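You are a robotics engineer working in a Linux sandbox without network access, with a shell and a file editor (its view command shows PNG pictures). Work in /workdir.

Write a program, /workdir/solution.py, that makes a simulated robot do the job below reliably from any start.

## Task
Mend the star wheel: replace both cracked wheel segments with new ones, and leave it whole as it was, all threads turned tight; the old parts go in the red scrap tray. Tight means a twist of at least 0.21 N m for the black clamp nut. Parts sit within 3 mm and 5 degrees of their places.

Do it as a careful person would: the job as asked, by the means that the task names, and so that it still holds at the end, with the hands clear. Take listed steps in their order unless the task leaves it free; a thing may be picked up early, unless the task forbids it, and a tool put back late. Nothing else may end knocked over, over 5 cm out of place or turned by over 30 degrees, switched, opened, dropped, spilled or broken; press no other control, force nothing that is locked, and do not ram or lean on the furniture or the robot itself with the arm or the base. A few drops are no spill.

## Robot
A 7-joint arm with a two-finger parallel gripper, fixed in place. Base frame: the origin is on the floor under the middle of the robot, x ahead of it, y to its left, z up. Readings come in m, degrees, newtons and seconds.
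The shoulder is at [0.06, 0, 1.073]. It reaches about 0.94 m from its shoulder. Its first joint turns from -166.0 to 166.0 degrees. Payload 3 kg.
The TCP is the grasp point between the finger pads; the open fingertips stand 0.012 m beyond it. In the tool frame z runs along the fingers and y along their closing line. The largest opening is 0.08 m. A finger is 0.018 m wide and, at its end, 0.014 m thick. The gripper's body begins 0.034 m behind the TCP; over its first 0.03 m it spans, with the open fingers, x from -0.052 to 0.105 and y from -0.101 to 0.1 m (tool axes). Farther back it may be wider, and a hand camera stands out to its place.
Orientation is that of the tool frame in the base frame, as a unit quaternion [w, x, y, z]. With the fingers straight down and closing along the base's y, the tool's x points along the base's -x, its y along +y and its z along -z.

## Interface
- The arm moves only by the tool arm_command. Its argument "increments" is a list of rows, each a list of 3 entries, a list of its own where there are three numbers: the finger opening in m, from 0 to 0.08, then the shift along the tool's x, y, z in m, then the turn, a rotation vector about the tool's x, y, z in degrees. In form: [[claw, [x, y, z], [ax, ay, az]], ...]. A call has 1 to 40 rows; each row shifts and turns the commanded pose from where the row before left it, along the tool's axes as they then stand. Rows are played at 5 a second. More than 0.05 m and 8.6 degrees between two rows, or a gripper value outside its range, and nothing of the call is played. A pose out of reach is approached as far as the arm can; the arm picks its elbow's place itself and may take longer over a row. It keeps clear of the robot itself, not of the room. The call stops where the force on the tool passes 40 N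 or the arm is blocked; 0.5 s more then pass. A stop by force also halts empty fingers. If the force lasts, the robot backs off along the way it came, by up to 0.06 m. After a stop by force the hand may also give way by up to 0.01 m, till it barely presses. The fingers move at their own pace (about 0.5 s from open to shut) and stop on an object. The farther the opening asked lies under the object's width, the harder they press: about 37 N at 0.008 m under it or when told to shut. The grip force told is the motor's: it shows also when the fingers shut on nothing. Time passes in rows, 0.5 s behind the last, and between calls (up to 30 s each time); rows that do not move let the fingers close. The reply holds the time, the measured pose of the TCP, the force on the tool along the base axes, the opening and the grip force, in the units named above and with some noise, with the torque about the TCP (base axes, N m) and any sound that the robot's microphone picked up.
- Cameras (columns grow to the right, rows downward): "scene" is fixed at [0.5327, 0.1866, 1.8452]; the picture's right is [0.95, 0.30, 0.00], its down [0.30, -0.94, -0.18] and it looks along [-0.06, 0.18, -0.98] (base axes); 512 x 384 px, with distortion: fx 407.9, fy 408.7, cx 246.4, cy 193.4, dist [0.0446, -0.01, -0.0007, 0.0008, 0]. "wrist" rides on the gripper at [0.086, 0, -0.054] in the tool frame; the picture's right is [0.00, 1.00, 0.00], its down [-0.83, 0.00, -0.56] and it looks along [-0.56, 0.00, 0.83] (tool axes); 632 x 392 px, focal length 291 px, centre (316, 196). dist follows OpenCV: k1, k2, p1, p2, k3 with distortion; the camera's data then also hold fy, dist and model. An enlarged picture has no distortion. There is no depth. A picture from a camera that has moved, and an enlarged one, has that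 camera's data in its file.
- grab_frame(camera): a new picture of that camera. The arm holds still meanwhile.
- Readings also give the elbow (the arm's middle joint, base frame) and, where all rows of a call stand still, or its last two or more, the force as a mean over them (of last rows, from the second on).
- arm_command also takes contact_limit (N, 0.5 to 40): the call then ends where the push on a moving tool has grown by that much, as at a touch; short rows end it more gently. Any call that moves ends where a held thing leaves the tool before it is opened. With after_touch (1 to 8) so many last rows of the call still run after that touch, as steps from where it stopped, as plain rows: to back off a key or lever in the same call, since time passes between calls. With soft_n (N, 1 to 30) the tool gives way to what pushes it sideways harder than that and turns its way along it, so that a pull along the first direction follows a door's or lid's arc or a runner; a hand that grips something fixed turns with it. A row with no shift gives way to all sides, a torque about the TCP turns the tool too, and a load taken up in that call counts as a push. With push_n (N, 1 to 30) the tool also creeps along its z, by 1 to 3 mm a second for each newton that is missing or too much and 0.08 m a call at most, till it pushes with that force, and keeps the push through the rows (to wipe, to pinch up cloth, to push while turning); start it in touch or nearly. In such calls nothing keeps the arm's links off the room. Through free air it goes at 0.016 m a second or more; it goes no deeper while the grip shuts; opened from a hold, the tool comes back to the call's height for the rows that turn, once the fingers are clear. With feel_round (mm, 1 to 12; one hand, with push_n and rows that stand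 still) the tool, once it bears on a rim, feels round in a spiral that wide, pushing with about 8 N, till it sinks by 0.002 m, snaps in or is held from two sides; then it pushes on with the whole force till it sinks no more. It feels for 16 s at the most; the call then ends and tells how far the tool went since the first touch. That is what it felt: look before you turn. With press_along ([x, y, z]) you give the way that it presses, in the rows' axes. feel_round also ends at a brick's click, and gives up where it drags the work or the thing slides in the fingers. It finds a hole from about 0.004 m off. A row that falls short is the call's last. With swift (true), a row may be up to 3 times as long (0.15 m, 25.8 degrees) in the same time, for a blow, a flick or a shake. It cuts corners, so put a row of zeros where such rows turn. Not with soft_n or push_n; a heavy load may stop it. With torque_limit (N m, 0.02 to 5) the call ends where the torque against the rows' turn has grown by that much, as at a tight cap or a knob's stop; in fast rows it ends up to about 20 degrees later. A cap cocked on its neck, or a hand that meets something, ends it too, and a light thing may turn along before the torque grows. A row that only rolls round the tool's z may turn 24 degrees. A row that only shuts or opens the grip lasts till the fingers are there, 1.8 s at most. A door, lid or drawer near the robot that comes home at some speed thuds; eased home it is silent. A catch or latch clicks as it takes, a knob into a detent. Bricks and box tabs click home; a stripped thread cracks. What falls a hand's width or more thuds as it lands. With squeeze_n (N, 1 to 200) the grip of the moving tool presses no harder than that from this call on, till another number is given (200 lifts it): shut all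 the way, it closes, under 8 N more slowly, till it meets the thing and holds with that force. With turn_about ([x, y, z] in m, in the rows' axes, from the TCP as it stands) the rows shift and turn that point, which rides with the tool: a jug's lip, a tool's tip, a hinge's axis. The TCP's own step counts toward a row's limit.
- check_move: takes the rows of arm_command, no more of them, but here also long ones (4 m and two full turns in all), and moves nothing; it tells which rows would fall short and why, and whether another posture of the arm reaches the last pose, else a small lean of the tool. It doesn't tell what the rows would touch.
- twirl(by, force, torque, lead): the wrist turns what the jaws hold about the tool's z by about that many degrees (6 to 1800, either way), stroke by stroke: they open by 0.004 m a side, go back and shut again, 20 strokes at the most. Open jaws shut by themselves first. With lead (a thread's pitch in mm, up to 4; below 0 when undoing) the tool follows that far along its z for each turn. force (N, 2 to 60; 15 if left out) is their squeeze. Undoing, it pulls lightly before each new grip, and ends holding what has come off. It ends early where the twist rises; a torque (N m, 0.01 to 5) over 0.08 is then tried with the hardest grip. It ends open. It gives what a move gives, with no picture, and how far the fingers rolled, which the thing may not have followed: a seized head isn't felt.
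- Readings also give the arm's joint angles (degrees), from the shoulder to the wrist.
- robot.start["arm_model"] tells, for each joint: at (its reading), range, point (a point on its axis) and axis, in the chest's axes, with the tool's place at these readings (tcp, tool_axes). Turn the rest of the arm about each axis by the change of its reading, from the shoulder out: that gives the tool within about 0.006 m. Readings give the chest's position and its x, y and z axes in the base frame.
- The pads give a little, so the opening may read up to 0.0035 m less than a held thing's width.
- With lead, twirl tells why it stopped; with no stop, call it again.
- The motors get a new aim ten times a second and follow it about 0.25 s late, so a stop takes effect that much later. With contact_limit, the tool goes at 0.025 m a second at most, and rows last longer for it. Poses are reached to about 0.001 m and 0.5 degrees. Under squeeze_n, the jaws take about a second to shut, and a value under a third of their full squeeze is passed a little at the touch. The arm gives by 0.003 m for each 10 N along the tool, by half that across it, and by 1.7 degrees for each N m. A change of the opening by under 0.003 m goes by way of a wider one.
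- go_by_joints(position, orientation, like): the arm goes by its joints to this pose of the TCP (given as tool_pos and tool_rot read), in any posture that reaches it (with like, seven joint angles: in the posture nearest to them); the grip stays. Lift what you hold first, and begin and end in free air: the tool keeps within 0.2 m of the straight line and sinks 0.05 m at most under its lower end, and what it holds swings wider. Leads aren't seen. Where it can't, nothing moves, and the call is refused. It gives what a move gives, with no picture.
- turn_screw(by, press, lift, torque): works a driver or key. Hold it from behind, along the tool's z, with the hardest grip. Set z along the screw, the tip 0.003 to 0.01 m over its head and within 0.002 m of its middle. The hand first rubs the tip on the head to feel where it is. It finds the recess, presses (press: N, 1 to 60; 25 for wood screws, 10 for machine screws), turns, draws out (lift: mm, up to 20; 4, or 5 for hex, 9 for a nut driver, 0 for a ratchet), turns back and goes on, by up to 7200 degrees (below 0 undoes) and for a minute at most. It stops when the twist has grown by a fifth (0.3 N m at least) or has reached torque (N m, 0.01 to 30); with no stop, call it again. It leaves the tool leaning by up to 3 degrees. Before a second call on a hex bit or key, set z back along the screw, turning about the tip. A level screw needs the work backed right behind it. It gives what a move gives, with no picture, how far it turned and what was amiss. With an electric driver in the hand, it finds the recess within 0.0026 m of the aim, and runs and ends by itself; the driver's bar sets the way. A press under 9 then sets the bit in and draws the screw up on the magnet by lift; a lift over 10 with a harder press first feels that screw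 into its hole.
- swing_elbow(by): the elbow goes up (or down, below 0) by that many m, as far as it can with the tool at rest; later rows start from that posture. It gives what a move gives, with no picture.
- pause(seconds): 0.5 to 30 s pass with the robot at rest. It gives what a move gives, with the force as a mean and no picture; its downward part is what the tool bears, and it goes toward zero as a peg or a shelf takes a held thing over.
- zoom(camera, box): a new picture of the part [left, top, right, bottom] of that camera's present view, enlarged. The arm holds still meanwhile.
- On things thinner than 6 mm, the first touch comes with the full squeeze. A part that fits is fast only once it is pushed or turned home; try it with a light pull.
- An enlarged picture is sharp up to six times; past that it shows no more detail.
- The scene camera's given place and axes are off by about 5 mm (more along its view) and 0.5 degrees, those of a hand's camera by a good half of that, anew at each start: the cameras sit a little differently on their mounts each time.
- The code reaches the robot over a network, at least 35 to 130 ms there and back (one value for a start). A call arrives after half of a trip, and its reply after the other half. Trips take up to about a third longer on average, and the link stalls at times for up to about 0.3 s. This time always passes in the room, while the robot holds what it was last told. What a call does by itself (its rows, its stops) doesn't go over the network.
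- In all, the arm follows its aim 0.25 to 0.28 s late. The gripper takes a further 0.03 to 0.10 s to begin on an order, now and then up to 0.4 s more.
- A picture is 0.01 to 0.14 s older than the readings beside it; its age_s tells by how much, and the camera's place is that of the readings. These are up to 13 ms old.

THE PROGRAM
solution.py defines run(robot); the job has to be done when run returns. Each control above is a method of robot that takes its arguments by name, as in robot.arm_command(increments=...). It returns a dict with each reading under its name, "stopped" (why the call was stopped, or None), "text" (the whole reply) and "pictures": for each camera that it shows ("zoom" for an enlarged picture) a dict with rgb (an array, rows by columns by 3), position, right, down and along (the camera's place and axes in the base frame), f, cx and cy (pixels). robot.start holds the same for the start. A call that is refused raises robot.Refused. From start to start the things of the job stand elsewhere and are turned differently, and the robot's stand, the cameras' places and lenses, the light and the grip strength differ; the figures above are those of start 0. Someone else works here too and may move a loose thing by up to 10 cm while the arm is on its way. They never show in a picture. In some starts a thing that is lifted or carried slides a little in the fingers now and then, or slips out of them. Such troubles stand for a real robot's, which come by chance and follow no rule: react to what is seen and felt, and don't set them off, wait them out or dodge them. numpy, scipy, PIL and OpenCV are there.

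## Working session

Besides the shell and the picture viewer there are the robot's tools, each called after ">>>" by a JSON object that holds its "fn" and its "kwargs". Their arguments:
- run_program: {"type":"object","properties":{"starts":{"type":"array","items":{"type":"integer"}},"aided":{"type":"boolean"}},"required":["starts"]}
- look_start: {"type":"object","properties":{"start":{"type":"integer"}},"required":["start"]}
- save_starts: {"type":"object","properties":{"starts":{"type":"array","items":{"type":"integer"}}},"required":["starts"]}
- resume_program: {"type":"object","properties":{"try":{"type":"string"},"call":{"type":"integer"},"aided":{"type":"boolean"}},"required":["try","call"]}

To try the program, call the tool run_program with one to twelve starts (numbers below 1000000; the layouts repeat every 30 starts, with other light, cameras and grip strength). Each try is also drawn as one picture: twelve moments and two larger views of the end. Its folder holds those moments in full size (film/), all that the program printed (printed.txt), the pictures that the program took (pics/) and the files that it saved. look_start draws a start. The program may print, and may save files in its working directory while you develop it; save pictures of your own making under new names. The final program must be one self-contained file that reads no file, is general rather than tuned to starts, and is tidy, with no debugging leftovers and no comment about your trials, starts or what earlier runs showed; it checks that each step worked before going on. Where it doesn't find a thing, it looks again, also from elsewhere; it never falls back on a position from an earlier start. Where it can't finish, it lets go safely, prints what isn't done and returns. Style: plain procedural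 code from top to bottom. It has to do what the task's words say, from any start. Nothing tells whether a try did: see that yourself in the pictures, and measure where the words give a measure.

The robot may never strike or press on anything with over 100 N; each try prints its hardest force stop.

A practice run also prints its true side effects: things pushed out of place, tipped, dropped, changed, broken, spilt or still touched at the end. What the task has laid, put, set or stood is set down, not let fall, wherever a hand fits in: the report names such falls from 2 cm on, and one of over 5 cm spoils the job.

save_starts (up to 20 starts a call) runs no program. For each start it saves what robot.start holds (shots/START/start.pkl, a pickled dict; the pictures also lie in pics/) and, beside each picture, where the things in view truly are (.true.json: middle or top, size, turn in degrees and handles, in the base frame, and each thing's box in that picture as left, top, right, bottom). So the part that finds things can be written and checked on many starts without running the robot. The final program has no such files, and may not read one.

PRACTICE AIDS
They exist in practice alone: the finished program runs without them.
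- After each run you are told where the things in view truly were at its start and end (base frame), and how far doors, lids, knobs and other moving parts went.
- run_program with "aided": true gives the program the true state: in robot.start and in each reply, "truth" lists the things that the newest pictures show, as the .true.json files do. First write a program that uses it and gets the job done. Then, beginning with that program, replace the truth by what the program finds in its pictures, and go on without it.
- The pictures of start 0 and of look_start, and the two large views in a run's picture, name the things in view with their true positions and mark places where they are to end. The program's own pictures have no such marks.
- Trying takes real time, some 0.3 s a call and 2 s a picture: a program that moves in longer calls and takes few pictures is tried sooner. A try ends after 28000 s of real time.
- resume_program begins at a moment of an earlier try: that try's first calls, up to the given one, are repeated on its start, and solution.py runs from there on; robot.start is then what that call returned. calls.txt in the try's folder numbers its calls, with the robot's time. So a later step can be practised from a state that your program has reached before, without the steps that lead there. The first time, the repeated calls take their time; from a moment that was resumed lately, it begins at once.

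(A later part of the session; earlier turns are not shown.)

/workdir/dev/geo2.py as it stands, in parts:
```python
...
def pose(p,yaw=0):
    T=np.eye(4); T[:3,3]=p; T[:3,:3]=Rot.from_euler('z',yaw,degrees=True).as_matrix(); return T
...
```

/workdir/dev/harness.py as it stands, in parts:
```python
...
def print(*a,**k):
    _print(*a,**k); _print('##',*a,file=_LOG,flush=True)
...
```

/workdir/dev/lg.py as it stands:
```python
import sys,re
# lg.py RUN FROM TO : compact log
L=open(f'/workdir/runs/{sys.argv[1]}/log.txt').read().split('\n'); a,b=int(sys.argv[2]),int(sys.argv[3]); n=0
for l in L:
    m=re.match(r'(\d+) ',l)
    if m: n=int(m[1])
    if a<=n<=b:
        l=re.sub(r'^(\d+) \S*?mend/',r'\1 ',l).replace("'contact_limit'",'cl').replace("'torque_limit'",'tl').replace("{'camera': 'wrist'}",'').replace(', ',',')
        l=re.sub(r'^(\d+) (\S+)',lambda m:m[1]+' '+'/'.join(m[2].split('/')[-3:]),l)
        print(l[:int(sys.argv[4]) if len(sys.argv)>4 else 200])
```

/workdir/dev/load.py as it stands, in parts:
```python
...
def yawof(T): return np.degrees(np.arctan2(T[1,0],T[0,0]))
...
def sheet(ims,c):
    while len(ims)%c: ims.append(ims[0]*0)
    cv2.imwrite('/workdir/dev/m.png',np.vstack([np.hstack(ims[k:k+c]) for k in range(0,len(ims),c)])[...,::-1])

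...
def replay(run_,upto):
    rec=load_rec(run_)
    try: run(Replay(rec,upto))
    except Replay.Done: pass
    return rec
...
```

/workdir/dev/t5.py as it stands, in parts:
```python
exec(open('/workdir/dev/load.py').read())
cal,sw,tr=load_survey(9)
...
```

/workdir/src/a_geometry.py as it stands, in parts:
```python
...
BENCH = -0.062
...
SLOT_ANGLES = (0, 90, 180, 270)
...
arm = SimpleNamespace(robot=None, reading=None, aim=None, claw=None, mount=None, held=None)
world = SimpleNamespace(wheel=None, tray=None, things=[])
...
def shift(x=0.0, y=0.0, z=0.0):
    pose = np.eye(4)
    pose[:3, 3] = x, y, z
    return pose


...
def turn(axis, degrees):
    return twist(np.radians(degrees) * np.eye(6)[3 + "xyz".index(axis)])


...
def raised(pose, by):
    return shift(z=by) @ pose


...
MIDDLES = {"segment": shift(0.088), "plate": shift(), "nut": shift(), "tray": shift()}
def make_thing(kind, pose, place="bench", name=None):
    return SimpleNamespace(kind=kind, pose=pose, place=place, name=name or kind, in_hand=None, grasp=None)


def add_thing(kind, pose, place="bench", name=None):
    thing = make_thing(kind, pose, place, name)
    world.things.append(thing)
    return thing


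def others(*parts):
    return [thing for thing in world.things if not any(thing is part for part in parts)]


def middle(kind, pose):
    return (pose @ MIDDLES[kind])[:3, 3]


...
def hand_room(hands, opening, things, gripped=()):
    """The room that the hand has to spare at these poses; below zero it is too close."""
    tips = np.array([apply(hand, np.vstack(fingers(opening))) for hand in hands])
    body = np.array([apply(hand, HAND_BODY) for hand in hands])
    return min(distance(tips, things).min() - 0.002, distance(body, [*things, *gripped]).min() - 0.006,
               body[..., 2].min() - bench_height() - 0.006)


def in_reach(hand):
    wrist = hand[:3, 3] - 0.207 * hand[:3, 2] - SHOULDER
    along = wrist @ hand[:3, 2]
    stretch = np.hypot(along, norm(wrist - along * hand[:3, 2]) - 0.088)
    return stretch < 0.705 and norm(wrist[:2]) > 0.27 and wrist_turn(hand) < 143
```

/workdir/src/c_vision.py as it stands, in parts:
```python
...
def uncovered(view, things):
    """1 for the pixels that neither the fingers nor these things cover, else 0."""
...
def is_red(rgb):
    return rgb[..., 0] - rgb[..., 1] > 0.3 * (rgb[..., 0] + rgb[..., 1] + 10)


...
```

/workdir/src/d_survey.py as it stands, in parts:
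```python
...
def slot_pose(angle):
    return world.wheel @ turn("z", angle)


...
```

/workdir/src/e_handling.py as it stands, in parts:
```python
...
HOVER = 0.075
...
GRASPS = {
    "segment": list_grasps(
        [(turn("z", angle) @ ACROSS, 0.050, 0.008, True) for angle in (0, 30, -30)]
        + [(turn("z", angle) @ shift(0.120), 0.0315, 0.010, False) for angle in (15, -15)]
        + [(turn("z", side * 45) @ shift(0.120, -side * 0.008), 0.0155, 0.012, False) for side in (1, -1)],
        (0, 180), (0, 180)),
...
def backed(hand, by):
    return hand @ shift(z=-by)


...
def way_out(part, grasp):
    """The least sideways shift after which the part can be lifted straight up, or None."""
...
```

>>> {"fn": "run_program", "kwargs": {"starts": [9,24,7,1], "aided": true}}

```text
start 9: the program ran to its end; ended at 529 s after 237 calls; force stops 0; side effects: none; picture: runs/018_start9/film.png
truly, at the start (base frame, m): blue wheel segment middle [0.558, 0.417, 0.81], turned -45.0 degrees; blue wheel segment middle [0.285, 0.556, 0.748], turned -116.0 degrees; blue wheel segment middle [0.586, 0.469, 0.748], turned -59.0 degrees; blue wheel segment middle [0.558, 0.297, 0.81], turned -135.0 degrees; round clamp plate middle [0.499, 0.357, 0.846], turned -45.0 degrees; black clamp nut middle [0.53, 0.388, 0.836], turned -45.0 degrees; black clamp nut middle [0.456, 0.368, 0.836], turned -45.0 degrees; black clamp nut middle [0.51, 0.315, 0.836], turned -45.0 degrees; cracked wheel segment middle [0.439, 0.417, 0.81], turned 45.0 degrees; cracked wheel segment middle [0.439, 0.297, 0.81], turned 135.0 degrees; red scrap tray top [0.711, 0.145, 0.744], turned -45.0 degrees
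truly, at the end (base frame, m): blue wheel segment middle [0.558, 0.417, 0.81], turned -45.0 degrees; blue wheel segment middle [0.285, 0.556, 0.748], turned -116.0 degrees; blue wheel segment middle [0.586, 0.469, 0.748], turned -59.0 degrees; blue wheel segment middle [0.558, 0.297, 0.81], turned -135.0 degrees; round clamp plate middle [0.181, 0.741, 0.768], turned 45.0 degrees; black clamp nut middle [0.712, 0.378, 0.75], turned 79.0 degrees; black clamp nut middle [0.816, -0.026, 0.75], turned -159.0 degrees; black clamp nut middle [0.488, 0.153, 0.75], turned -68.0 degrees; cracked wheel segment middle [0.677, 0.108, 0.752], turned 135.0 degrees; cracked wheel segment middle [0.746, 0.176, 0.752], turned -45.0 degrees; red scrap tray top [0.711, 0.145, 0.744], turned -45.0 degrees; red scrap tray middle [0.711, 0.145, 0.757], turned -45.0 degrees
Looking for the tray.
Stopped because the hand can't get at the new segment. Not done: fit the new segments; put the plate back and tighten the nuts; check the result.

start 24: the program ran to its end; ended at 454 s after 190 calls; force stops 0; side effects: none; picture: runs/018_start24/film.png
truly, at the start (base frame, m): blue wheel segment middle [0.64, -0.1, 0.81], turned -90.0 degrees; blue wheel segment middle [0.689, 0.298, 0.748], turned 13.0 degrees; blue wheel segment middle [0.555, 0.127, 0.748], turned 173.0 degrees; blue wheel segment middle [0.555, -0.185, 0.81], turned 180.0 degrees; round clamp plate middle [0.555, -0.1, 0.846], turned -90.0 degrees; black clamp nut middle [0.599, -0.1, 0.836], turned -90.0 degrees; black clamp nut middle [0.533, -0.062, 0.836], turned -90.0 degrees; black clamp nut middle [0.533, -0.138, 0.836], turned -90.0 degrees; cracked wheel segment middle [0.555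, -0.015, 0.81], turned 0.0 degrees; cracked wheel segment middle [0.47, -0.1, 0.81], turned 90.0 degrees; red scrap tray top [0.555, -0.4, 0.744], turned -90.0 degrees
truly, at the end (base frame, m): blue wheel segment middle [0.64, -0.1, 0.81], turned -90.0 degrees; blue wheel segment middle [0.689, 0.298, 0.748], turned 13.0 degrees; blue wheel segment middle [0.555, 0.127, 0.748], turned 173.0 degrees; blue wheel segment middle [0.555, -0.185, 0.81], turned -180.0 degrees; round clamp plate middle [0.481, 0.38, 0.768], turned 0.0 degrees; black clamp nut middle [0.523, -0.595, 0.75], turned 157.0 degrees; black clamp nut middle [0.404, -0.236, 0.75], turned -113.0 degrees; cracked wheel segment middle [0.506, -0.402, 0.752], turned 91.0 degrees; cracked wheel segment middle [0.606, -0.4, 0.752], turned -90.0 degrees; red scrap tray top [0.555, -0.4, 0.744], turned -90.0 degrees; red scrap tray middle [0.555, -0.4, 0.757], turned -90.0 degrees; leaflet middle [0.841, -0.03, 0.873], turned -97.0 degrees
Stopped because there is no free place for the cracked segment. Not done: put the cracked segments in the tray; fit the new segments; put the plate back and tighten the nuts; check the result.

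start 7: the program ran to its end; ended at 465 s after 176 calls; force stops 0; side effects: none; picture: runs/018_start7/film.png
truly, at the start (base frame, m): blue wheel segment middle [0.629, 0.417, 0.81], turned -45.0 degrees; blue wheel segment middle [0.435, 0.703, 0.748], turned -63.0 degrees; blue wheel segment middle [0.31, 0.507, 0.748], turned -85.0 degrees; blue wheel segment middle [0.629, 0.297, 0.81], turned -135.0 degrees; round clamp plate middle [0.569, 0.357, 0.846], turned -45.0 degrees; black clamp nut middle [0.6, 0.388, 0.836], turned -45.0 degrees; black clamp nut middle [0.527, 0.369, 0.836], turned -45.0 degrees; black clamp nut middle [0.581, 0.315, 0.836], turned -45.0 degrees; cracked wheel segment middle [0.509, 0.417, 0.81], turned 45.0 degrees; cracked wheel segment middle [0.509, 0.297, 0.81], turned 135.0 degrees; red scrap tray top [0.781, 0.145, 0.744], turned -45.0 degrees
truly, at the end (base frame, m): blue wheel segment middle [0.629, 0.417, 0.81], turned -45.0 degrees; blue wheel segment middle [0.435, 0.703, 0.748], turned -63.0 degrees; blue wheel segment middle [0.31, 0.507, 0.748], turned -85.0 degrees; blue wheel segment middle [0.629, 0.297, 0.81], turned -135.0 degrees; round clamp plate middle [0.506, 0.421, 0.85], turned -35.0 degrees; black clamp nut middle [0.559, 0.155, 0.75], turned -9.0 degrees; black clamp nut middle [0.811, -0.1, 0.75], turned -163.0 degrees; black clamp nut middle [0.442, 0.548, 0.75], turned -72.0 degrees; cracked wheel segment middle [0.509, 0.297, 0.81], turned 135.0 degrees; red scrap tray top [0.781, 0.145, 0.744], turned -45.0 degrees; red scrap tray middle [0.781, 0.145, 0.757], turned -45.0 degrees
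The plate slipped out.
Looking for the plate.
Stopped because the plate was not found again. Not done: take off the nuts and the plate; put the cracked segments in the tray; fit the new segments; put the plate back and tighten the nuts; check the result.

start 1: the program ran to its end; ended at 169 s after 78 calls; force stops 1, the hardest at 40 N; side effects: none; picture: runs/018_start1/film.png
truly, at the start (base frame, m): blue wheel segment middle [0.594, 0.452, 0.81], turned -45.0 degrees; blue wheel segment middle [0.433, 0.641, 0.748], turned -11.0 degrees; blue wheel segment middle [0.203, 0.565, 0.748], turned -54.0 degrees; blue wheel segment middle [0.594, 0.333, 0.81], turned -135.0 degrees; round clamp plate middle [0.534, 0.393, 0.846], turned -45.0 degrees; black clamp nut middle [0.565, 0.424, 0.836], turned -45.0 degrees; black clamp nut middle [0.491, 0.404, 0.836], turned -45.0 degrees; black clamp nut middle [0.545, 0.35, 0.836], turned -45.0 degrees; cracked wheel segment middle [0.474, 0.452, 0.81], turned 45.0 degrees; cracked wheel segment middle [0.474, 0.333, 0.81], turned 135.0 degrees; red scrap tray top [0.746, 0.18, 0.744], turned -45.0 degrees
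truly, at the end (base frame, m): blue wheel segment middle [0.594, 0.452, 0.81], turned -45.0 degrees; blue wheel segment middle [0.433, 0.641, 0.748], turned -11.0 degrees; blue wheel segment middle [0.203, 0.565, 0.748], turned -54.0 degrees; blue wheel segment middle [0.594, 0.333, 0.81], turned -135.0 degrees; round clamp plate middle [0.534, 0.393, 0.846], turned -45.0 degrees; black clamp nut middle [0.523, 0.19, 0.75], turned 1.0 degrees; black clamp nut middle [0.491, 0.404, 0.837], turned 50.0 degrees; black clamp nut middle [0.545, 0.35, 0.836], turned -45.0 degrees; cracked wheel segment middle [0.474, 0.452, 0.81], turned 45.0 degrees; cracked wheel segment middle [0.474, 0.333, 0.81], turned 135.0 degrees; red scrap tray top [0.746, 0.18, 0.744], turned -45.0 degrees; leaflet middle [0.779, 0.609, 0.873], turned -49.0 degrees; red scrap tray middle [0.746, 0.18, 0.757], turned -45.0 degrees
Stopped because a nut did not come off. Not done: take off the nuts and the plate; put the cracked segments in the tray; fit the new segments; put the plate back and tighten the nuts; check the result.
```

```bash
cd /workdir && echo "== 1"; python3 dev/lg.py 018_start1 66 80 330; echo "== 7"; grep -n "slipped" runs/018_start7/log.txt;  python3 dev/lg.py 018_start7 138 156 300 | grep -v refine
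```

```text
== 1
66 unscrew/travel 12  t 152.0 [0.4927,0.4065,0.904] F [0.0,0.3,-0.5] T 0.03 w 0.0405 0 
67 unscrew/move 1  t 152.8 [0.4932,0.4055,0.8697] F [0.3,0.4,-0.3] T -0.02 w 0.0405 0 
68 unscrew/settle/move 1  t 153.5 [0.491,0.4033,0.8681] F [-0.6,0.3,0.5] T -0.01 w 0.0405 0 
69 unscrew/settle/move 1  t 154.3 [0.4912,0.4033,0.8686] F [0.8,0.4,0.8] T -0.04 w 0.0405 0 
70 unscrew/settle/move 1  t 155.1 [0.4909,0.4031,0.868] F [-0.5,-0.3,-0.8] T -0.01 w 0.0405 0 
71 unscrew/settle/move 1  t 155.8 [0.4916,0.4043,0.8684] F [0.0,0.3,-0.7] T 0.03 w 0.0405 0 
72 unscrew/settle/move 1  t 156.6 [0.4925,0.4038,0.8685] F [0.2,-0.3,0.0] T 0.03 w 0.0405 0 
73 unscrew/settle/move 1  t 157.4 [0.4912,0.4035,0.8685] F [0.3,0.4,-0.9] T 0.03 w 0.0405 0 
74 unscrew/move 5 {cl: 6} t 159.0 [0.4908,0.4026,0.8433] F [-0.3,0.9,-0.2] T 0.04 w 0.0405 0 
75 unscrew 9  t 161.5 [0.4921,0.4043,0.844] F [5.8,6.2,-11.6] T 0.04 w 0.0284 45 
76 unscrew 12  t 164.4 [0.4911,0.4044,0.8444] F [-1.2,-1.1,0.8] T -0.02 w 0.0287 46 ['stops so far: 1,the hardest at 40 N','stopped in row 8: the force on the tool passed its limit at 40 N (the readings are from after the stop); the c']
## Stopped because a nut did not come off. Not done: take off the nuts and the plate; put the cracked segments in the tray; fit the new segments; put the plate back and tighten the nuts; check the result.
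77 stand_down/grip 1  t 165.4 [0.491,0.4043,0.8443] F [0.0,0.1,-0.2] T 0.04 w 0.0388 0 ['stops so far: 1,the hardest at 40 N']
78 stand_down/move 8 {cl: 10} t 169.2 [0.491,0.4035,0.9248] F [-0.4,-0.8,0.4] T -0.07 w 0.0388 0 ['stops so far: 1,the hardest at 40 N']

== 7
177:## The plate slipped out.
138 set_down/let_go/move 4  t 381.8 [0.443,0.5469,0.7846] F [-0.8,0.5,-0.2] T -0.01 w 0.0433 0 
139 set_down/let_go/move 2  t 383.0 [0.4424,0.5467,0.8349] F [1.5,-0.6,-0.5] T -0.01 w 0.0433 0 
140 park/confirm/look grab_frame  
# grasp plate 0 [0. 0.] [0.5692 0.3573 0.8182]
141 bring/pick_up/grip 1  t 384.5 [0.4422,0.5469,0.8348] F [0.5,0.1,0.8] T 0.01 w 0.0382 0 
142 bring/pick_up/travel 10  t 387.2 [0.5693,0.3574,0.9373] F [-0.2,0.4,0.2] T -0.02 w 0.0382 0 
143 bring/pick_up/move 2  t 388.2 [0.5688,0.358,0.8918] F [-0.2,-0.5,0.2] T 0.01 w 0.0382 0 
144 pick_up/settle/move 1  t 389.1 [0.57,0.3569,0.8945] F [0.2,-0.4,0.0] T -0.01 w 0.0382 0 
145 pick_up/settle/move 1  t 390.0 [0.5691,0.3578,0.8933] F [-0.2,0.4,0.7] T -0.01 w 0.0382 0 
146 pick_up/settle/move 1  t 390.9 [0.569,0.3569,0.892] F [0.8,0.6,0.8] T 0.0 w 0.0382 0 
147 pick_up/settle/move 1  t 391.8 [0.569,0.3576,0.8934] F [0.5,0.5,0.6] T 0.01 w 0.0382 0 
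148 bring/pick_up/move 6 {cl: 5} t 393.7 [0.5695,0.3576,0.8642] F [-0.2,0.0,-0.4] T 0.0 w 0.0382 0 
149 bring/pick_up/grip 1  t 394.8 [0.5695,0.3576,0.8641] F [0.6,-0.5,-0.6] T 0.0 w 0.0177 35 
150 bring/pick_up/move 2 {cl: 15} t 395.8 [0.5689,0.3572,0.8665] F [-0.3,1.4,-3.8] T -0.02 w 0.0177 35 
151 bring/pick_up/move 7 {cl: 15} t 397.9 [0.5689,0.3572,0.9029] F [-0.2,-0.3,-4.6] T 0.0 w 0.0177 35 
152 park/carry_over/travel 16  t 400.1 [0.3918,0.5072,0.8877] F [-3.2,3.3,-0.8] T -0.01 w 0.0002 26 ['stopped in row 8: the held thing left the tool; the commanded pose is now the measured one']
## The plate slipped out.
153 bring/recover/move 3  t 401.4 [0.3944,0.5028,0.9486] F [-0.4,-0.2,-0.7] T -0.02 w 0.0002 25 
154 bring/recover/grip 1  t 402.7 [0.3945,0.5029,0.9485] F [-0.2,0.6,0.6] T 0.02 w 0.08 0 
## Looking for the plate.
155 find_again/look_from/travel 21  t 407.6 [0.3959,0.6023,1.0708] F [-0.1,-0.3,0.5] T 0.03 w 0.08 0 
156 find_again/look_from/look grab_frame  
```

```bash
cd /workdir && echo "== 24"; python3 dev/lg.py 018_start24 160 190 260; echo "== 9"; grep "# tray" runs/018_start*/log.txt; python3 dev/lg.py 018_start9 168 186 200 | grep -v "refine tray 0\.[0-4]"
```

```text
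== 24
160 bring/pick_up/move 6 {cl: 5} t 398.6 [0.5543,-0.017,0.817] F [0.1,0.1,-0.2] T -0.01 w 0.0577 0 
161 bring/pick_up/grip 1  t 400.1 [0.5541,-0.0186,0.8172] F [-0.5,-3.3,-0.6] T -0.1 w 0.0504 42 
162 bring/pick_up/move 2 {cl: 15} t 401.1 [0.5541,-0.0183,0.8198] F [1.0,-2.9,-2.6] T -0.05 w 0.0504 41 
163 bring/pick_up/move 7 {cl: 15} t 403.1 [0.5544,-0.0168,0.8565] F [0.6,0.4,-1.4] T -0.02 w 0.0504 42 
164 put_in_tray/carry_over/travel 17  t 407.2 [0.509,-0.4021,0.8573] F [-0.3,-0.2,-1.2] T 0.0 w 0.0504 42 
165 carry_over/check_in_hand/look grab_frame  
# in hand segment 0.94 50 [-0.4789  1.3335  0.1103] [ 0.24   -0.1606 -0.6362]
166 bring/put_in_tray/look grab_frame  
# tray 0.018256748
167 bring/put_in_tray/set_down 17 {cl: 4} t 412.8 [0.5096,-0.4026,0.7592] F [-0.5,0.3,1.8] T -0.03 w 0.0504 42 ['stopped in row 14: the force on the tool changed by as much as was asked; the commanded pose now lies on the r']
168 set_down/let_go/grip 1  t 414.7 [0.5096,-0.4026,0.7592] F [-0.3,-0.4,0.1] T 0.06 w 0.0583 0 
169 set_down/let_go/move 4  t 416.1 [0.5104,-0.402,0.7844] F [-0.1,0.7,-0.8] T -0.03 w 0.0583 0 
170 set_down/let_go/move 2  t 417.0 [0.51,-0.4024,0.8345] F [-0.7,0.2,-0.3] T -0.02 w 0.0583 0 
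# grasp cracked segment 1 [0. 0.] [ 0.5549 -0.1001  0.8019]
171 bring/pick_up/grip 1  t 417.9 [0.5103,-0.4026,0.8346] F [0.3,-0.1,0.5] T 0.02 w 0.0583 0 
172 bring/pick_up/travel 11  t 420.7 [0.4735,-0.0994,0.8912] F [-0.7,0.4,0.0] T -0.05 w 0.0583 0 
173 bring/pick_up/move 2  t 421.6 [0.4735,-0.0993,0.8463] F [-0.2,-0.5,0.2] T -0.01 w 0.0583 0 
174 pick_up/settle/move 1  t 422.4 [0.4727,-0.0998,0.8475] F [0.7,-1.4,-0.1] T -0.02 w 0.0583 0 
175 pick_up/settle/move 1  t 423.2 [0.4712,-0.1002,0.8462] F [-0.7,0.4,0.6] T -0.01 w 0.0583 0 
176 pick_up/settle/move 1  t 424.0 [0.4726,-0.1006,0.8472] F [-0.5,-0.4,-0.3] T 0.01 w 0.0583 0 
177 pick_up/settle/move 1  t 424.8 [0.4727,-0.0998,0.8471] F [-0.5,0.8,0.6] T 0.0 w 0.0583 0 
178 pick_up/settle/move 1  t 425.6 [0.4714,-0.1008,0.8471] F [0.2,0.8,0.5] T 0.01 w 0.0583 0 
179 pick_up/settle/move 1  t 426.4 [0.4723,-0.1001,0.8463] F [0.0,-1.4,-0.2] T 0.0 w 0.0583 0 
180 bring/pick_up/move 6 {cl: 5} t 428.1 [0.4721,-0.0994,0.8168] F [0.2,0.1,-0.9] T 0.04 w 0.0583 0 
181 bring/pick_up/grip 1  t 429.6 [0.473,-0.0992,0.8171] F [3.5,-0.7,1.5] T 0.11 w 0.0505 42 
182 bring/pick_up/move 2 {cl: 15} t 430.6 [0.4731,-0.0993,0.8203] F [2.6,-1.4,-1.4] T 0.1 w 0.0505 42 
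183 bring/pick_up/move 7 {cl: 15} t 432.6 [0.4724,-0.1001,0.8558] F [-0.1,-0.9,0.4] T 0.04 w 0.0505 42 
184 put_in_tray/carry_over/travel 28  t 438.9 [0.6028,-0.401,0.8569] F [0.3,0.0,-0.3] T -0.01 w 0.0505 42 
185 carry_over/check_in_hand/look grab_frame  
# in hand segment 0.98 43 [0.3917 1.2598 0.419 ] [0.0615 0.1778 0.5744]
186 bring/put_in_tray/look grab_frame  
# tray 0.075630486
## Stopped because there is no free place for the cracked segment. Not done: put the cracked segments in the tray; fit the new segments; put the plate back and tighten the nuts; check the result.
187 stand_down/move 4 {cl: 10} t 441.3 [0.6018,-0.4017,0.8974] F [0.5,0.0,-0.3] T -0.02 w 0.0505 42 
188 stand_down/move 40 {cl: 4} t 449.1 [0.6024,-0.4004,0.7593] F [-0.1,-0.9,-0.9] T -0.02 w 0.0505 42 ['stopped in row 36: the force on the tool changed by as much as was asked; the commanded pose now lies on the r']
189 stand_down/grip 1  t 450.4 [0.6024,-0.4004,0.7593] F [0.7,-0.1,0.3] T 0.03 w 0.0598 0 
190 stand_down/move 8 {cl: 10} t 454.2 [0.6025,-0.401,0.8388] F [0.6,-1.3,-0.4] T 0.01 w 0.0598 0 

== 9
runs/018_start24/log.txt:# tray 0.018256748
runs/018_start24/log.txt:# tray 0.075630486
runs/018_start9/log.txt:# tray 0.014745059
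runs/018_start9/log.txt:# tray 0.06244349
runs/018_start9/log.txt:# tray 0.05803975
168 bring/pick_up/grip 1  t 412.1 [0.4403,0.4144,0.8167] F [2.9,-2.5,0.8] T -0.09 w 0.0502 43 
169 bring/pick_up/move 2 {cl: 15} t 413.1 [0.4406,0.4147,0.8204] F [2.0,-2.3,-1.7] T -0.1 w 0.0502 44 
170 bring/pick_up/move 7 {cl: 15} t 415.1 [0.4399,0.4153,0.8553] F [-0.9,-0.5,-1.5] T -0.01 w 0.0502 43 
171 put_in_tray/carry_over/travel 17  t 419.4 [0.6784,0.11,0.8588] F [0.6,-0.1,-1.8] T 0.03 w 0.0502 42 
172 carry_over/check_in_hand/look grab_frame  
# in hand segment 0.92 56 [-0.6434  1.694  -0.0492] [ 0.4537 -0.6803 -0.6122]
173 bring/put_in_tray/look grab_frame  
# tray 0.014745059
174 bring/put_in_tray/set_down 17 {cl: 4} t 425.1 [0.6794,0.1098,0.7591] F [0.4,-0.8,0.5] T -0.01 w 0.0502 43 ['stopped in row 15: the force on the tool changed by as much as was asked; the commanded 
175 set_down/let_go/grip 1  t 426.4 [0.6794,0.1098,0.7591] F [-0.1,-0.2,0.8] T 0.01 w 0.0582 0 
176 set_down/let_go/move 4  t 427.8 [0.6782,0.1104,0.784] F [0.1,-0.7,-0.8] T 0.02 w 0.0582 0 
177 set_down/let_go/move 2  t 428.8 [0.6785,0.1113,0.8336] F [0.4,0.7,0.5] T -0.01 w 0.0582 0 
# grasp cracked segment 1 [0. 0.] [0.4985 0.3572 0.8015]
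178 bring/pick_up/grip 1  t 429.6 [0.6787,0.1114,0.8337] F [0.4,0.1,0.1] T -0.01 w 0.0582 0 
179 bring/pick_up/travel 11  t 432.4 [0.4413,0.3002,0.8908] F [0.1,0.0,-0.4] T 0.02 w 0.0582 0 
180 bring/pick_up/move 2  t 433.4 [0.4416,0.3004,0.8463] F [0.5,1.1,0.2] T -0.01 w 0.0582 0 
181 pick_up/settle/move 1  t 434.1 [0.4392,0.2982,0.8464] F [0.5,0.4,-0.9] T 0.02 w 0.0582 0 
182 pick_up/settle/move 1  t 434.9 [0.4396,0.2985,0.8467] F [-0.2,0.2,0.2] T 0.03 w 0.0582 0 
183 pick_up/settle/move 1  t 435.7 [0.4396,0.2984,0.8466] F [1.1,0.0,0.6] T 0.04 w 0.0582 0 
184 pick_up/settle/move 1  t 436.5 [0.4407,0.2984,0.8468] F [0.5,0.4,0.1] T 0.01 w 0.0582 0 
185 pick_up/settle/move 1  t 437.3 [0.4395,0.2985,0.8457] F [-0.7,0.7,-0.5] T -0.01 w 0.0582 0 
186 pick_up/settle/move 1  t 438.0 [0.4395,0.2995,0.8469] F [0.2,-0.2,-0.8] T 0.01 w 0.0582 0 
```

View /workdir/runs/018_start7/film.png

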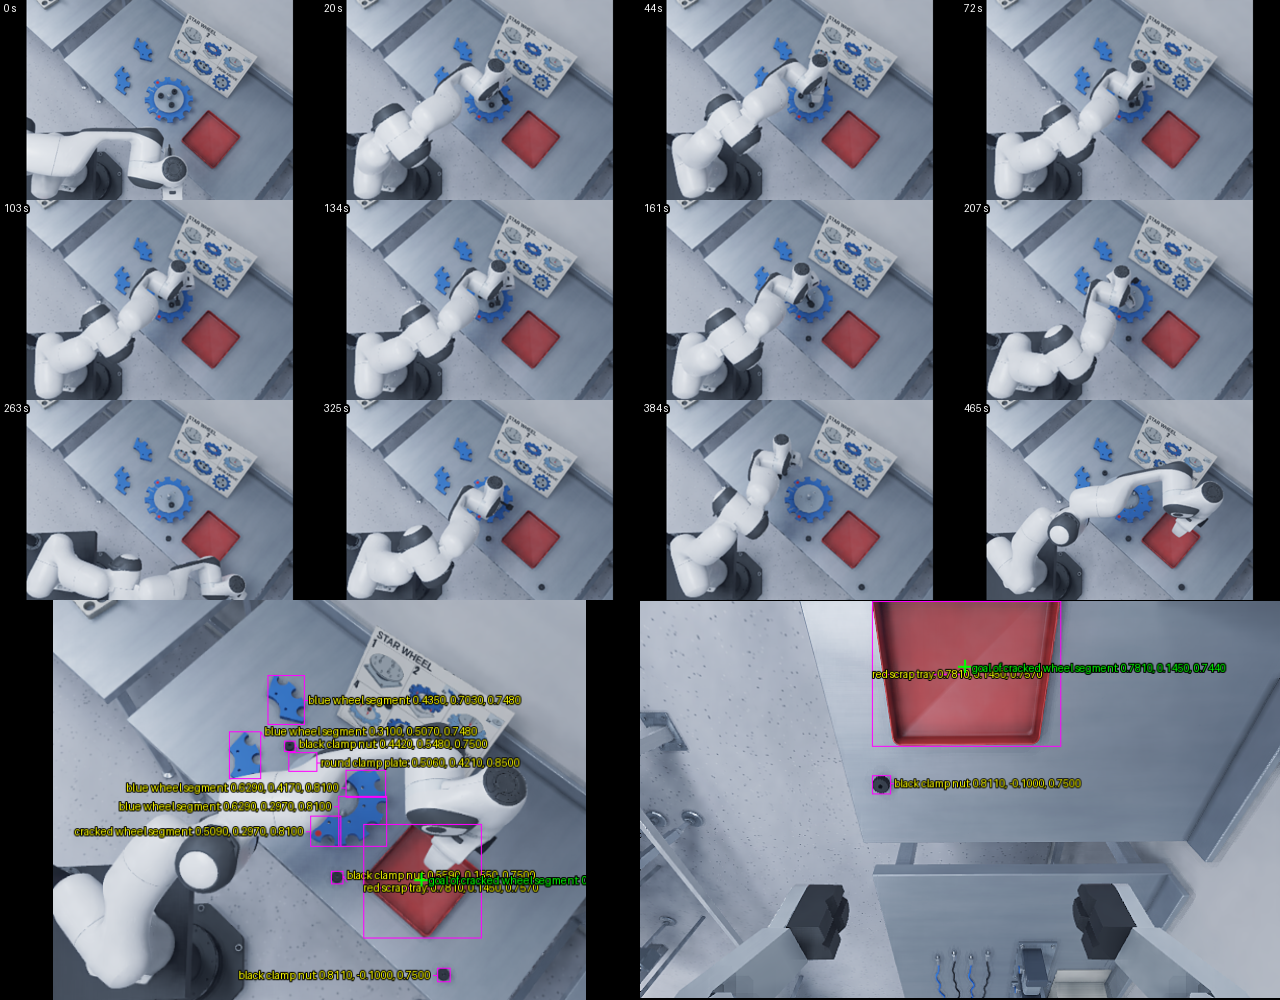

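```bash
cd /workdir && cat > dev/t6.py <<'E'
exec(open('/workdir/dev/load.py').read())
def dbg(*a): pass
import builtins
ims=[]
_st=shows_tray
def shows_tray(view):
    expected = uncovered(view, [world.tray]) == 0
    wrong = ((is_red(view.rgb) != expected) * uncovered(view, others(world.tray)))
    im=view.rgb.copy(); im[wrong>0]=im[wrong>0]*0.5+np.array([0,127,0]); ims.append(im.astype(np.uint8))
    return _st(view)
def stand_down(): pass
rec=replay('018_start24',186)
rec=replay('018_start9',235)
sheet(ims[:4],2)
for t in world.things: print(t.name,t.place,middle(t.kind,t.pose) if t.kind in MIDDLES else t.pose[:3,3],yawof(t.pose))
sp=[t for t in world.things if t.name=='new segment']
for part in sp:
  for i,g in enumerate(GRASPS['segment']):
    hand=part.pose@g.pose
    hands = [backed(hand, by) for by in (0, 0.02, 0.045, HOVER)] + [raised(backed(hand, HOVER), 0.05)]
    r=hand_room(hands,g.opening,others(part),[make_thing(part.kind,part.pose)])
    if r>-0.004 and i<60: print(i,round(r*1000,1),[int(in_reach(h)) for h in hands],None if way_out(part,g) is None else way_out(part,g)[:2,3],end='; ')
  print('\n')
pickle.dump((world.wheel,[(t.kind,t.name,t.place,t.pose) for t in world.things]),open('dev/w9.pkl','wb'))
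E
python3 dev/t6.py
```

```text
Stopped because there is no free place for the cracked segment. Not done: put the cracked segments in the tray; fit the new segments; put the plate back and tighten the nuts; check the result.
Looking for the tray.
Stopped because the hand can't get at the new segment. Not done: fit the new segments; put the plate back and tighten the nuts; check the result.
stand fixed [0.499 0.357 0.802] 45.00077930997113
segment wheel [0.561 0.419 0.802] 45.00077930997113
cracked segment tray [0.674 0.105 0.744] -135.0344211546899
cracked segment tray [0.749 0.178 0.744] 44.635877594487425
segment wheel [0.561 0.295 0.802] -44.9992206900289
plate bench [0.181 0.741 0.74 ] 134.70206260988184
nut bench [0.712 0.378 0.74 ] 164.7136427799196
nut bench [ 0.817 -0.025  0.739] 45.18375893059094
nut bench [0.488 0.154 0.739] 75.01726723867723
leaflet bench [0.65  0.554 0.74 ] 50.00077930997113
tray bench [0.711 0.142 0.74 ] 44.83779605182584
new segment bench [0.288 0.555 0.74 ] -25.920426510345912
new segment bench [0.589 0.471 0.74 ] 31.301680369089727
0 27.0 [1, 1, 1, 1, 1] [0. 0.]; 1 27.0 [1, 1, 1, 1, 1] [0. 0.]; 2 27.0 [1, 1, 1, 1, 1] [0. 0.]; 3 27.0 [0, 0, 0, 0, 0] None; 4 27.0 [1, 1, 1, 1, 1] [0. 0.]; 5 27.0 [1, 1, 1, 1, 1] [0. 0.]; 6 27.0 [1, 1, 1, 1, 1] [0. 0.]; 7 27.0 [1, 1, 1, 1, 1] [0. 0.]; 8 27.0 [0, 0, 0, 0, 0] None; 9 27.0 [1, 1, 1, 1, 1] [0. 0.]; 10 27.0 [1, 1, 1, 1, 1] [0. 0.]; 11 27.0 [1, 1, 1, 1, 1] [0. 0.]; 12 27.0 [0, 0, 0, 0, 0] None; 13 27.0 [1, 1, 1, 1, 1] [0. 0.]; 14 24.4 [1, 1, 1, 1, 1] [0. 0.]; 15 24.4 [1, 1, 1, 1, 1] [0. 0.]; 16 24.4 [1, 1, 1, 1, 1] [0. 0.]; 17 24.4 [0, 0, 0, 0, 0] None; 18 24.4 [1, 1, 1, 1, 1] [0. 0.]; 19 24.4 [1, 1, 1, 1, 1] [0. 0.]; 20 26.7 [1, 1, 1, 1, 1] [0. 0.]; 21 24.4 [1, 1, 1, 1, 1] [0. 0.]; 22 26.7 [0, 0,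 0, 0, 0] None; 23 24.4 [1, 1, 1, 1, 1] [0. 0.]; 24 26.6 [1, 1, 1, 1, 1] [0. 0.]; 25 24.4 [1, 1, 1, 1, 1] [0. 0.]; 26 26.6 [0, 0, 0, 0, 0] None; 27 24.4 [1, 1, 1, 1, 1] [0. 0.]; 28 24.4 [1, 1, 1, 1, 1] [0. 0.]; 29 24.4 [1, 1, 1, 1, 1] [0. 0.]; 30 23.4 [1, 1, 1, 1, 1] [0. 0.]; 31 24.4 [0, 0, 0, 0, 0] None; 32 24.4 [1, 1, 1, 1, 1] [0. 0.]; 33 23.4 [1, 1, 1, 1, 1] [0. 0.]; 34 24.4 [1, 1, 1, 1, 1] [0. 0.]; 35 26.7 [1, 1, 1, 1, 1] [0. 0.]; 36 24.4 [0, 0, 0, 0, 0] None; 37 26.7 [1, 1, 1, 1, 1] [0. 0.]; 38 24.4 [1, 1, 1, 1, 1] [0. 0.]; 39 26.6 [1, 1, 1, 1, 1] [0. 0.]; 40 24.4 [0, 0, 0, 0, 0] None; 41 26.6 [1, 1, 1, 1, 1] [0. 0.]; 42 19.9 [1, 1, 1, 1, 1] [0. 0.]; 43 19.9 [1, 1, 1, 1, 1] [0. 0.]; 44 20.5 [1, 1, 1, 1, 1] [0. 0.]; 45 19.9 [0, 0, 0, 0, 0] None; 46 19.9 [1, 1, 1, 1, 1] [0. 0.]; 47 20.5 [1, 1, 1, 1, 1] [0. 0.]; 48 25.9 [1, 1, 1, 1, 1] [0. 0.]; 49 19.9 [1, 1, 1, 1, 1] [0. 0.]; 50 25.9 [0, 0, 0, 0, 0] None; 51 19.9 [1, 1, 1, 1, 1] [0. 0.]; 52 25.9 [1, 1, 1, 1, 1] [0. 0.]; 53 19.9 [1, 1, 1, 1, 1] [0. 0.]; 54 25.9 [0, 0, 0, 0, 0] None; 55 19.9 [1, 1, 1, 1, 1] [0. 0.]; 56 12.7 [1, 1, 1, 1, 1] [0. 0.]; 57 12.7 [1, 1, 1, 1, 1] [0. 0.]; 58 6.0 [1, 1, 1, 1, 1] [0. 0.]; 59 14.3 [0, 0, 0, 0, 0] None; 

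11 -1.0 [0, 0, 0, 0, 0] None; 48 3.8 [0, 0, 0, 0, 0] None; 50 3.8 [0, 0, 0, 0, 0] None; 52 5.8 [0, 0, 0, 0, 0] None; 
```

View /workdir/dev/m.png

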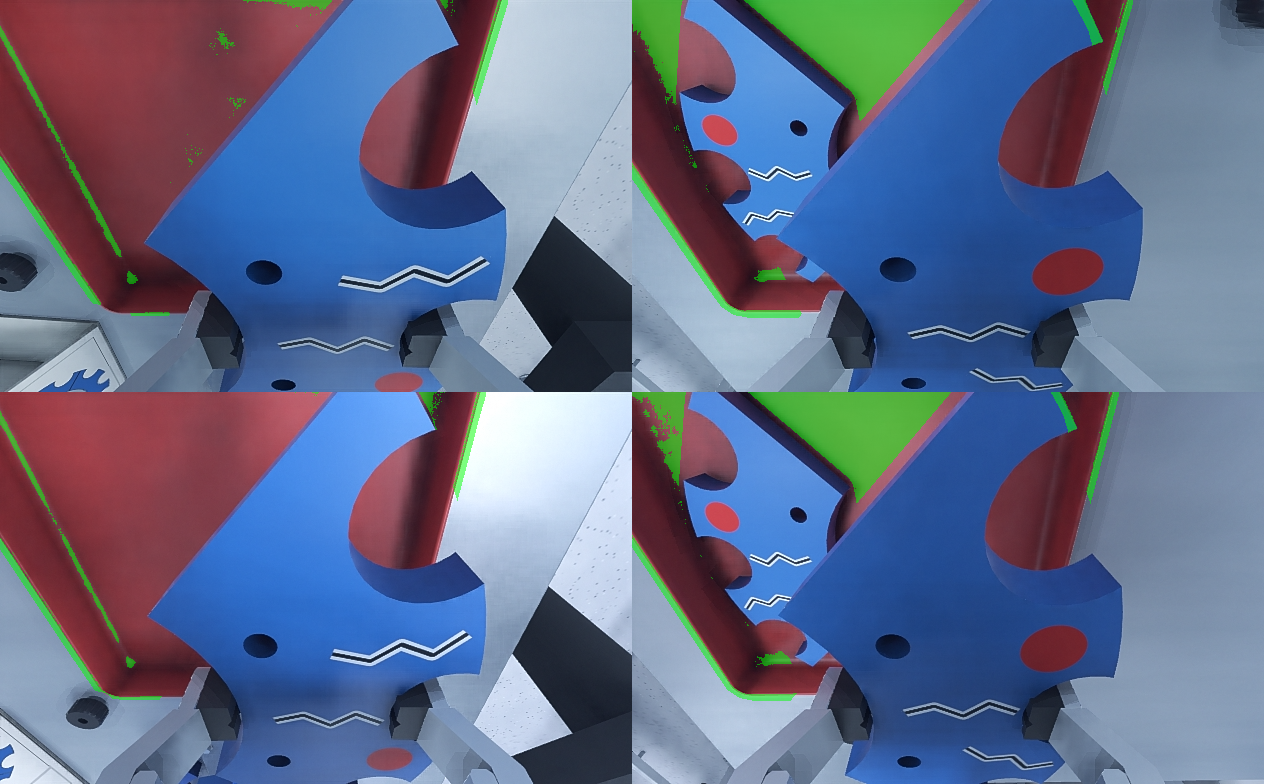

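```bash
cd /workdir && cat > dev/t7.py <<'E'
exec(open('/workdir/dev/load.py').read())
world.wheel,L=pickle.load(open('dev/w9.pkl','rb'))
for k,n,p,T in L:
    t=add_thing(k,T,p,n)
    if k=='tray': world.tray=t
part=world.things[-1]
for skip in (0,1):
  if skip: world.things=[t for t in world.things if t.kind!='nut']
  for i,g in enumerate(GRASPS['segment']):
    hand=part.pose@g.pose
    hands = [backed(hand, by) for by in (0, 0.02, 0.045, HOVER)] + [raised(backed(hand, HOVER), 0.05)]
    rs=[hand_room(hands,g.opening,[t]) for t in others(part)]
    r=hand_room(hands,g.opening,others(part),[make_thing(part.kind,part.pose)])
    if r>-0.008 and in_reach(hand): print(i,divmod(i,14),round(r*1000,1),others(part)[np.argmin(rs)].name,[int(in_reach(h)) for h in hands],None if way_out(part,g) is None else way_out(part,g)[:2,3])
  print()
import glob
from PIL import Image
for f in sorted(glob.glob('runs/01[678]_start*/pics/02[13]_wrist.png'))[::2]:
    a=np.asarray(Image.open(f).convert('RGB'),np.float32); q=(a[...,0]-a[...,1])/(a[...,0]+a[...,1]+10)
    print(f[5:16],np.histogram(q,[-1,-.1,-.05,0,.05,.1,.15,.2,.3,1])[0])
E
python3 dev/t7.py
```

```text
20 (1, 6) -7.5 segment [1, 1, 1, 1, 1] None
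22 (1, 8) -7.5 segment [1, 1, 1, 1, 1] None
24 (1, 10) -5.9 segment [1, 1, 1, 1, 1] None
37 (2, 9) -5.4 segment [1, 1, 1, 1, 1] None

20 (1, 6) -7.5 segment [1, 1, 1, 1, 1] None
22 (1, 8) -7.5 segment [1, 1, 1, 1, 1] None
24 (1, 10) -5.9 segment [1, 1, 1, 1, 1] None
37 (2, 9) -5.4 segment [1, 1, 1, 1, 1] None

016_start12 [ 22931   2865  79311 111978    409    260    265    850  28875]
016_start17 [ 30519  16787 148939  20611    328    298    185    964  29113]
016_start22 [ 26590  44593 144893   1752    312    217    324   1591  27472]
016_start27 [ 28307  13746 165323  10208    536    204    229   1084  28107]
016_start7/ [ 22151  86490 138744     17     24     23     24     33    238]
```

```bash
cd /workdir && ls dev; cat dev/t5.py; ls shots/9 shots/9/*; python3 - <<'E'
import json,glob
for s in range(30):
    tr={}
    for f in glob.glob(f'/workdir/shots/{s}/**/*.true.json',recursive=True):
        d=json.load(open(f)); d=d if isinstance(d,list) else d.get('things',d)
        for t in d:
            if 'centre' in t: tr[t['name'],tuple(t['centre'])]=t
    print(s,sum(1 for (n,c) in tr if n.startswith('blue') and c[2]<0.76),int(any(n=='leaflet' for n,c in tr)),int(any('plate' in n for n,c in tr)),end=' | ')
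E
```

```text
build.py
ed.py
geo1.py
geo2.py
geo3.py
hand.py
harness.py
lay.py
lg.py
lib0.py
lib1.py
load.py
m.png
m.py
mont.py
mont0.png
mont1.png
mont2.png
q.py
rect.py
t1.py
t2.py
t3.py
t4.py
t5.py
t6.py
t7.py
w9.pkl
x_survey.py
exec(open('/workdir/dev/load.py').read())
cal,sw,tr=load_survey(9)
def fit(kind,items,model,x0,names):
    obs=[]
    for v,T in items:
        P,m,n,_=find_edges(kind,v,inv(eye(v))@T,uncovered(v,[]),6); obs.append((P,m,n))
    def res(x):
        out=[]
        for k,((v,T),(P,m,n)) in enumerate(zip(items,obs)):
            o=x[len(x0)+3*k:len(x0)+3*k+3]
            out+=[((project(v,apply(T@shift(*o),model(P,x)))-m)*n).sum(1),o/[0.001,0.001,0.0003]*0.5]
        return np.concatenate(out)
    s=least_squares(res,np.r_[x0,np.zeros(3*len(items))],loss='cauchy',f_scale=0.5,x_scale=0.001)
    print(dict(zip(names,(s.x[:len(x0)]*1000).round(2))),s.x[len(x0):]*1000,np.median(abs(s.fun)))
def nut(P,x):
    r=norm(P[:,:2],axis=1); d=P[:,:2]/r[:,None]; bore=r<0.008; top=P[:,2]>0.015
    return np.c_[d*np.where(bore,x[0],np.where(top,x[1],x[2]))[:,None],np.where(top,x[4],x[3])]
N=[shift(0.542,0.089,0.74),shift(0.591,0.039,0.74),shift(0.640,-0.011,0.74)]
pv=V('012_start9','nut_parked')
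items=[(pv[1],N[0]),(pv[2],N[0]),(pv[2],N[1]),(pv[3],N[1]),(pv[4],N[2]),(pv[4],N[1]),(pv[5],N[2]),(pv[0],N[0])]
items+=[(v,v.hand@shift(z=0.0176)@DOWN) for v in V('013_start9','nut_held')[:1]+V('014_start9','nut_over')]
items+=[(v,nut_seat(a)) for v in cal[:1]+cal[4:] for a in (120,240)]
fit('nut',items,nut,[0.0042,0.0145,0.0147,0.005,0.02],['bore','Rtop','Rlow','zlow','ztop'])
def plate(P,x):
    r=norm(P[:,:2],axis=1); Q=P.copy(); rim=r>0.06; Q[rim,:2]*=x[0]/r[rim,None]
    for a in STUD_ANGLES:
        c=(turn('z',a)@shift(1))[:2,3]; d=P[:,:2]-c*0.044; h=norm(d,axis=1)<0.01; Q[h,:2]=c*x[2]+d[h]/norm(d[h],axis=1)[:,None]*x[1]
    Q[:,2]=x[3]; return Q
v=V('012_start9','plate_held')[0]
fit('plate',[(v,v.hand@inv(GRASPS['plate'][0].pose))]+[(v,shift(0.0256,0.663,0.74)@turn('z',46)) for v in V('012_start9','plate_parked')],plate,[0.08,0.0045,0.044,0.008],['R','hole','circle','z'])
shots/9/start.pkl

shots/9:
pics
start.pkl

shots/9/pics:
000_scene.json
000_scene.png
000_scene.true.json
000_wrist.json
000_wrist.png
000_wrist.true.json
0 2 0 1 | 1 2 0 1 | 2 2 0 1 | 3 2 0 1 | 4 2 0 1 | 5 2 0 1 | 6 2 0 1 | 7 2 0 1 | 8 2 0 1 | 9 2 0 1 | 10 2 0 1 | 11 2 0 1 | 12 2 0 1 | 13 2 0 1 | 14 2 0 1 | 15 2 0 1 | 16 2 0 1 | 17 2 0 1 | 18 2 0 1 | 19 2 1 1 | 20 2 0 1 | 21 2 0 1 | 22 2 0 1 | 23 2 0 1 | 24 2 0 1 | 25 2 0 1 | 26 2 0 1 | 27 2 0 1 | 28 2 1 1 | 29 2 0 1 | 
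```

```bash
cd /workdir && cat >> dev/load.py <<'E'

def true_pose(t):
    n=t['name']; c=t['centre']; y=t['yaw']
    if 'segment' in n: return shift(c[0],c[1],c[2]-0.008)@turn('z',y+90)@shift(-0.085)
    if 'plate' in n: return shift(c[0],c[1],c[2]-0.028)@turn('z',y+90)
    if 'nut' in n: return shift(c[0],c[1],c[2]-0.01)@turn('z',y+90)
    if 'tray' in n: return shift(c[0],c[1],0.74)@turn('z',y+90)
    if 'leaflet' in n: return shift(c[0],c[1],0.74)@turn('z',y+90)@shift(-0.0965)
def layout(s,stripped=True):
    tr={}
    for f in glob.glob(f'/workdir/shots/{s}/pics/*.true.json'):
        d=json.load(open(f)); d=d if isinstance(d,list) else d.get('things',d)
        for t in d:
            if 'centre' in t: tr[t['name'],tuple(t['centre'])]=t
    tr=list(tr.values()); P=true_pose([t for t in tr if 'plate' in t['name']][0])
    world.wheel=raised(P,-0.016); world.things=[]; arm.held=None
    add_thing('stand',world.wheel,'fixed')
    segs={a:add_thing('segment',slot_pose(a),'wheel') for a in ((0,270) if stripped else SLOT_ANGLES)}
    world.tray=add_thing('tray',world.wheel@shift(0,-0.3,BENCH))
    try: LF=json.load(open('/workdir/dev/leaflets.json'))
    except FileNotFoundError: LF={}
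    if str(s) in LF: add_thing('leaflet',true_pose(LF[str(s)]))
    return [add_thing('segment',true_pose(t),name='new segment') for t in tr if t['name'].startswith('blue') and t['centre'][2]<0.76]
E
cat > dev/lf.py <<'E'
import glob,json,re,os
LF=json.load(open('/workdir/dev/leaflets.json')) if os.path.exists('/workdir/dev/leaflets.json') else {}
for d in glob.glob('/workdir/runs/*')+glob.glob('/workdir/shots/*'):
    s=str(int(re.search(r'(\d+)$',d)[1])%30)
    if s in LF: continue
    for f in sorted(glob.glob(d+'/pics/*.true.json')):
        x=json.load(open(f)); x=x if isinstance(x,list) else x.get('things',x)
        l=[t for t in x if t['name']=='leaflet']
        if l: LF[s]=l[0]; break
    if s not in LF and os.path.exists(d+'/rec.pkl'):
        import pickle
        for _,_,r in pickle.load(open(d+'/rec.pkl','rb')):
            l=[t for t in r.get('truth',[]) if t['name']=='leaflet']
            if l: LF[s]=l[0]; break
json.dump(LF,open('/workdir/dev/leaflets.json','w')); print(sorted(map(int,LF)))
E
python3 dev/lf.py; cat > dev/t7.py <<'E'
exec(open('/workdir/dev/load.py').read())
def room(part,g):
    hand=part.pose@g.pose
    hands = [backed(hand, by) for by in (0, 0.02, 0.045, HOVER)] + [raised(backed(hand, HOVER), 0.05)]
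    if not all(map(in_reach,hands)): return -1
    return hand_room(hands,g.opening,others(part),[make_thing(part.kind,part.pose)])
for s in range(30):
    sp=layout(s); out=[]
    for part in sp:
        r=np.array([room(part,g) for g in GRASPS['segment']])
        rel=middle('segment',inv(world.wheel)@part.pose)
        if r[:2].max()<0.005: out.append(f'uv {rel[:2]} yaw {yawof(inv(world.wheel)@part.pose):.0f} mid {r[:2].max()*1e3:.0f} plain {r[:6].max()*1e3:.0f} upright {r[:14].max()*1e3:.0f} any {r.max()*1e3:.0f} ({r.argmax()}) n={(r>0).sum()}')
    if out: print(s,out)
E
python3 dev/t7.py
```

```text
[1, 2, 7, 9, 12, 14, 17, 19, 22, 24, 27, 28]
2 ['uv [0.011 0.128] yaw -108 mid -11 plain -0 upright -0 any 19 (47) n=6']
5 ['uv [-0.045  0.199] yaw 94 mid -10 plain -10 upright 27 any 27 (7) n=37']
6 ['uv [0.029 0.217] yaw -2 mid 2 plain 27 upright 27 any 27 (2) n=40']
7 ['uv [0.153 0.338] yaw -18 mid -1000 plain 27 upright 27 any 27 (4) n=22']
9 ['uv [0.144 0.017] yaw -14 mid -13 plain -13 upright -9 any -6 (24) n=0']
12 ['uv [0.151 0.417] yaw -32 mid -1000 plain 27 upright 27 any 27 (4) n=18', 'uv [-0.018  0.173] yaw 104 mid -11 plain -11 upright 27 any 27 (7) n=27']
13 ['uv [0.127 0.174] yaw -37 mid -1 plain -1 upright -1 any 20 (53) n=7']
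14 ['uv [-0.114  0.148] yaw 150 mid -11 plain -11 upright 27 any 27 (7) n=29']
15 ['uv [-0.05   0.196] yaw -81 mid 0 plain 27 upright 27 any 27 (4) n=57']
16 ['uv [0.1   0.329] yaw 171 mid -1000 plain 27 upright 27 any 27 (2) n=33']
17 ['uv [0.071 0.16 ] yaw -93 mid -13 plain -11 upright -9 any 8 (51) n=3']
22 ['uv [0.136 0.307] yaw -162 mid -1000 plain -1000 upright -1000 any 27 (22) n=8']
23 ['uv [0.213 0.333] yaw 124 mid -1000 plain 27 upright 27 any 27 (3) n=22']
29 ['uv [0.073 0.207] yaw 80 mid 2 plain 5 upright 27 any 27 (6) n=50']
```

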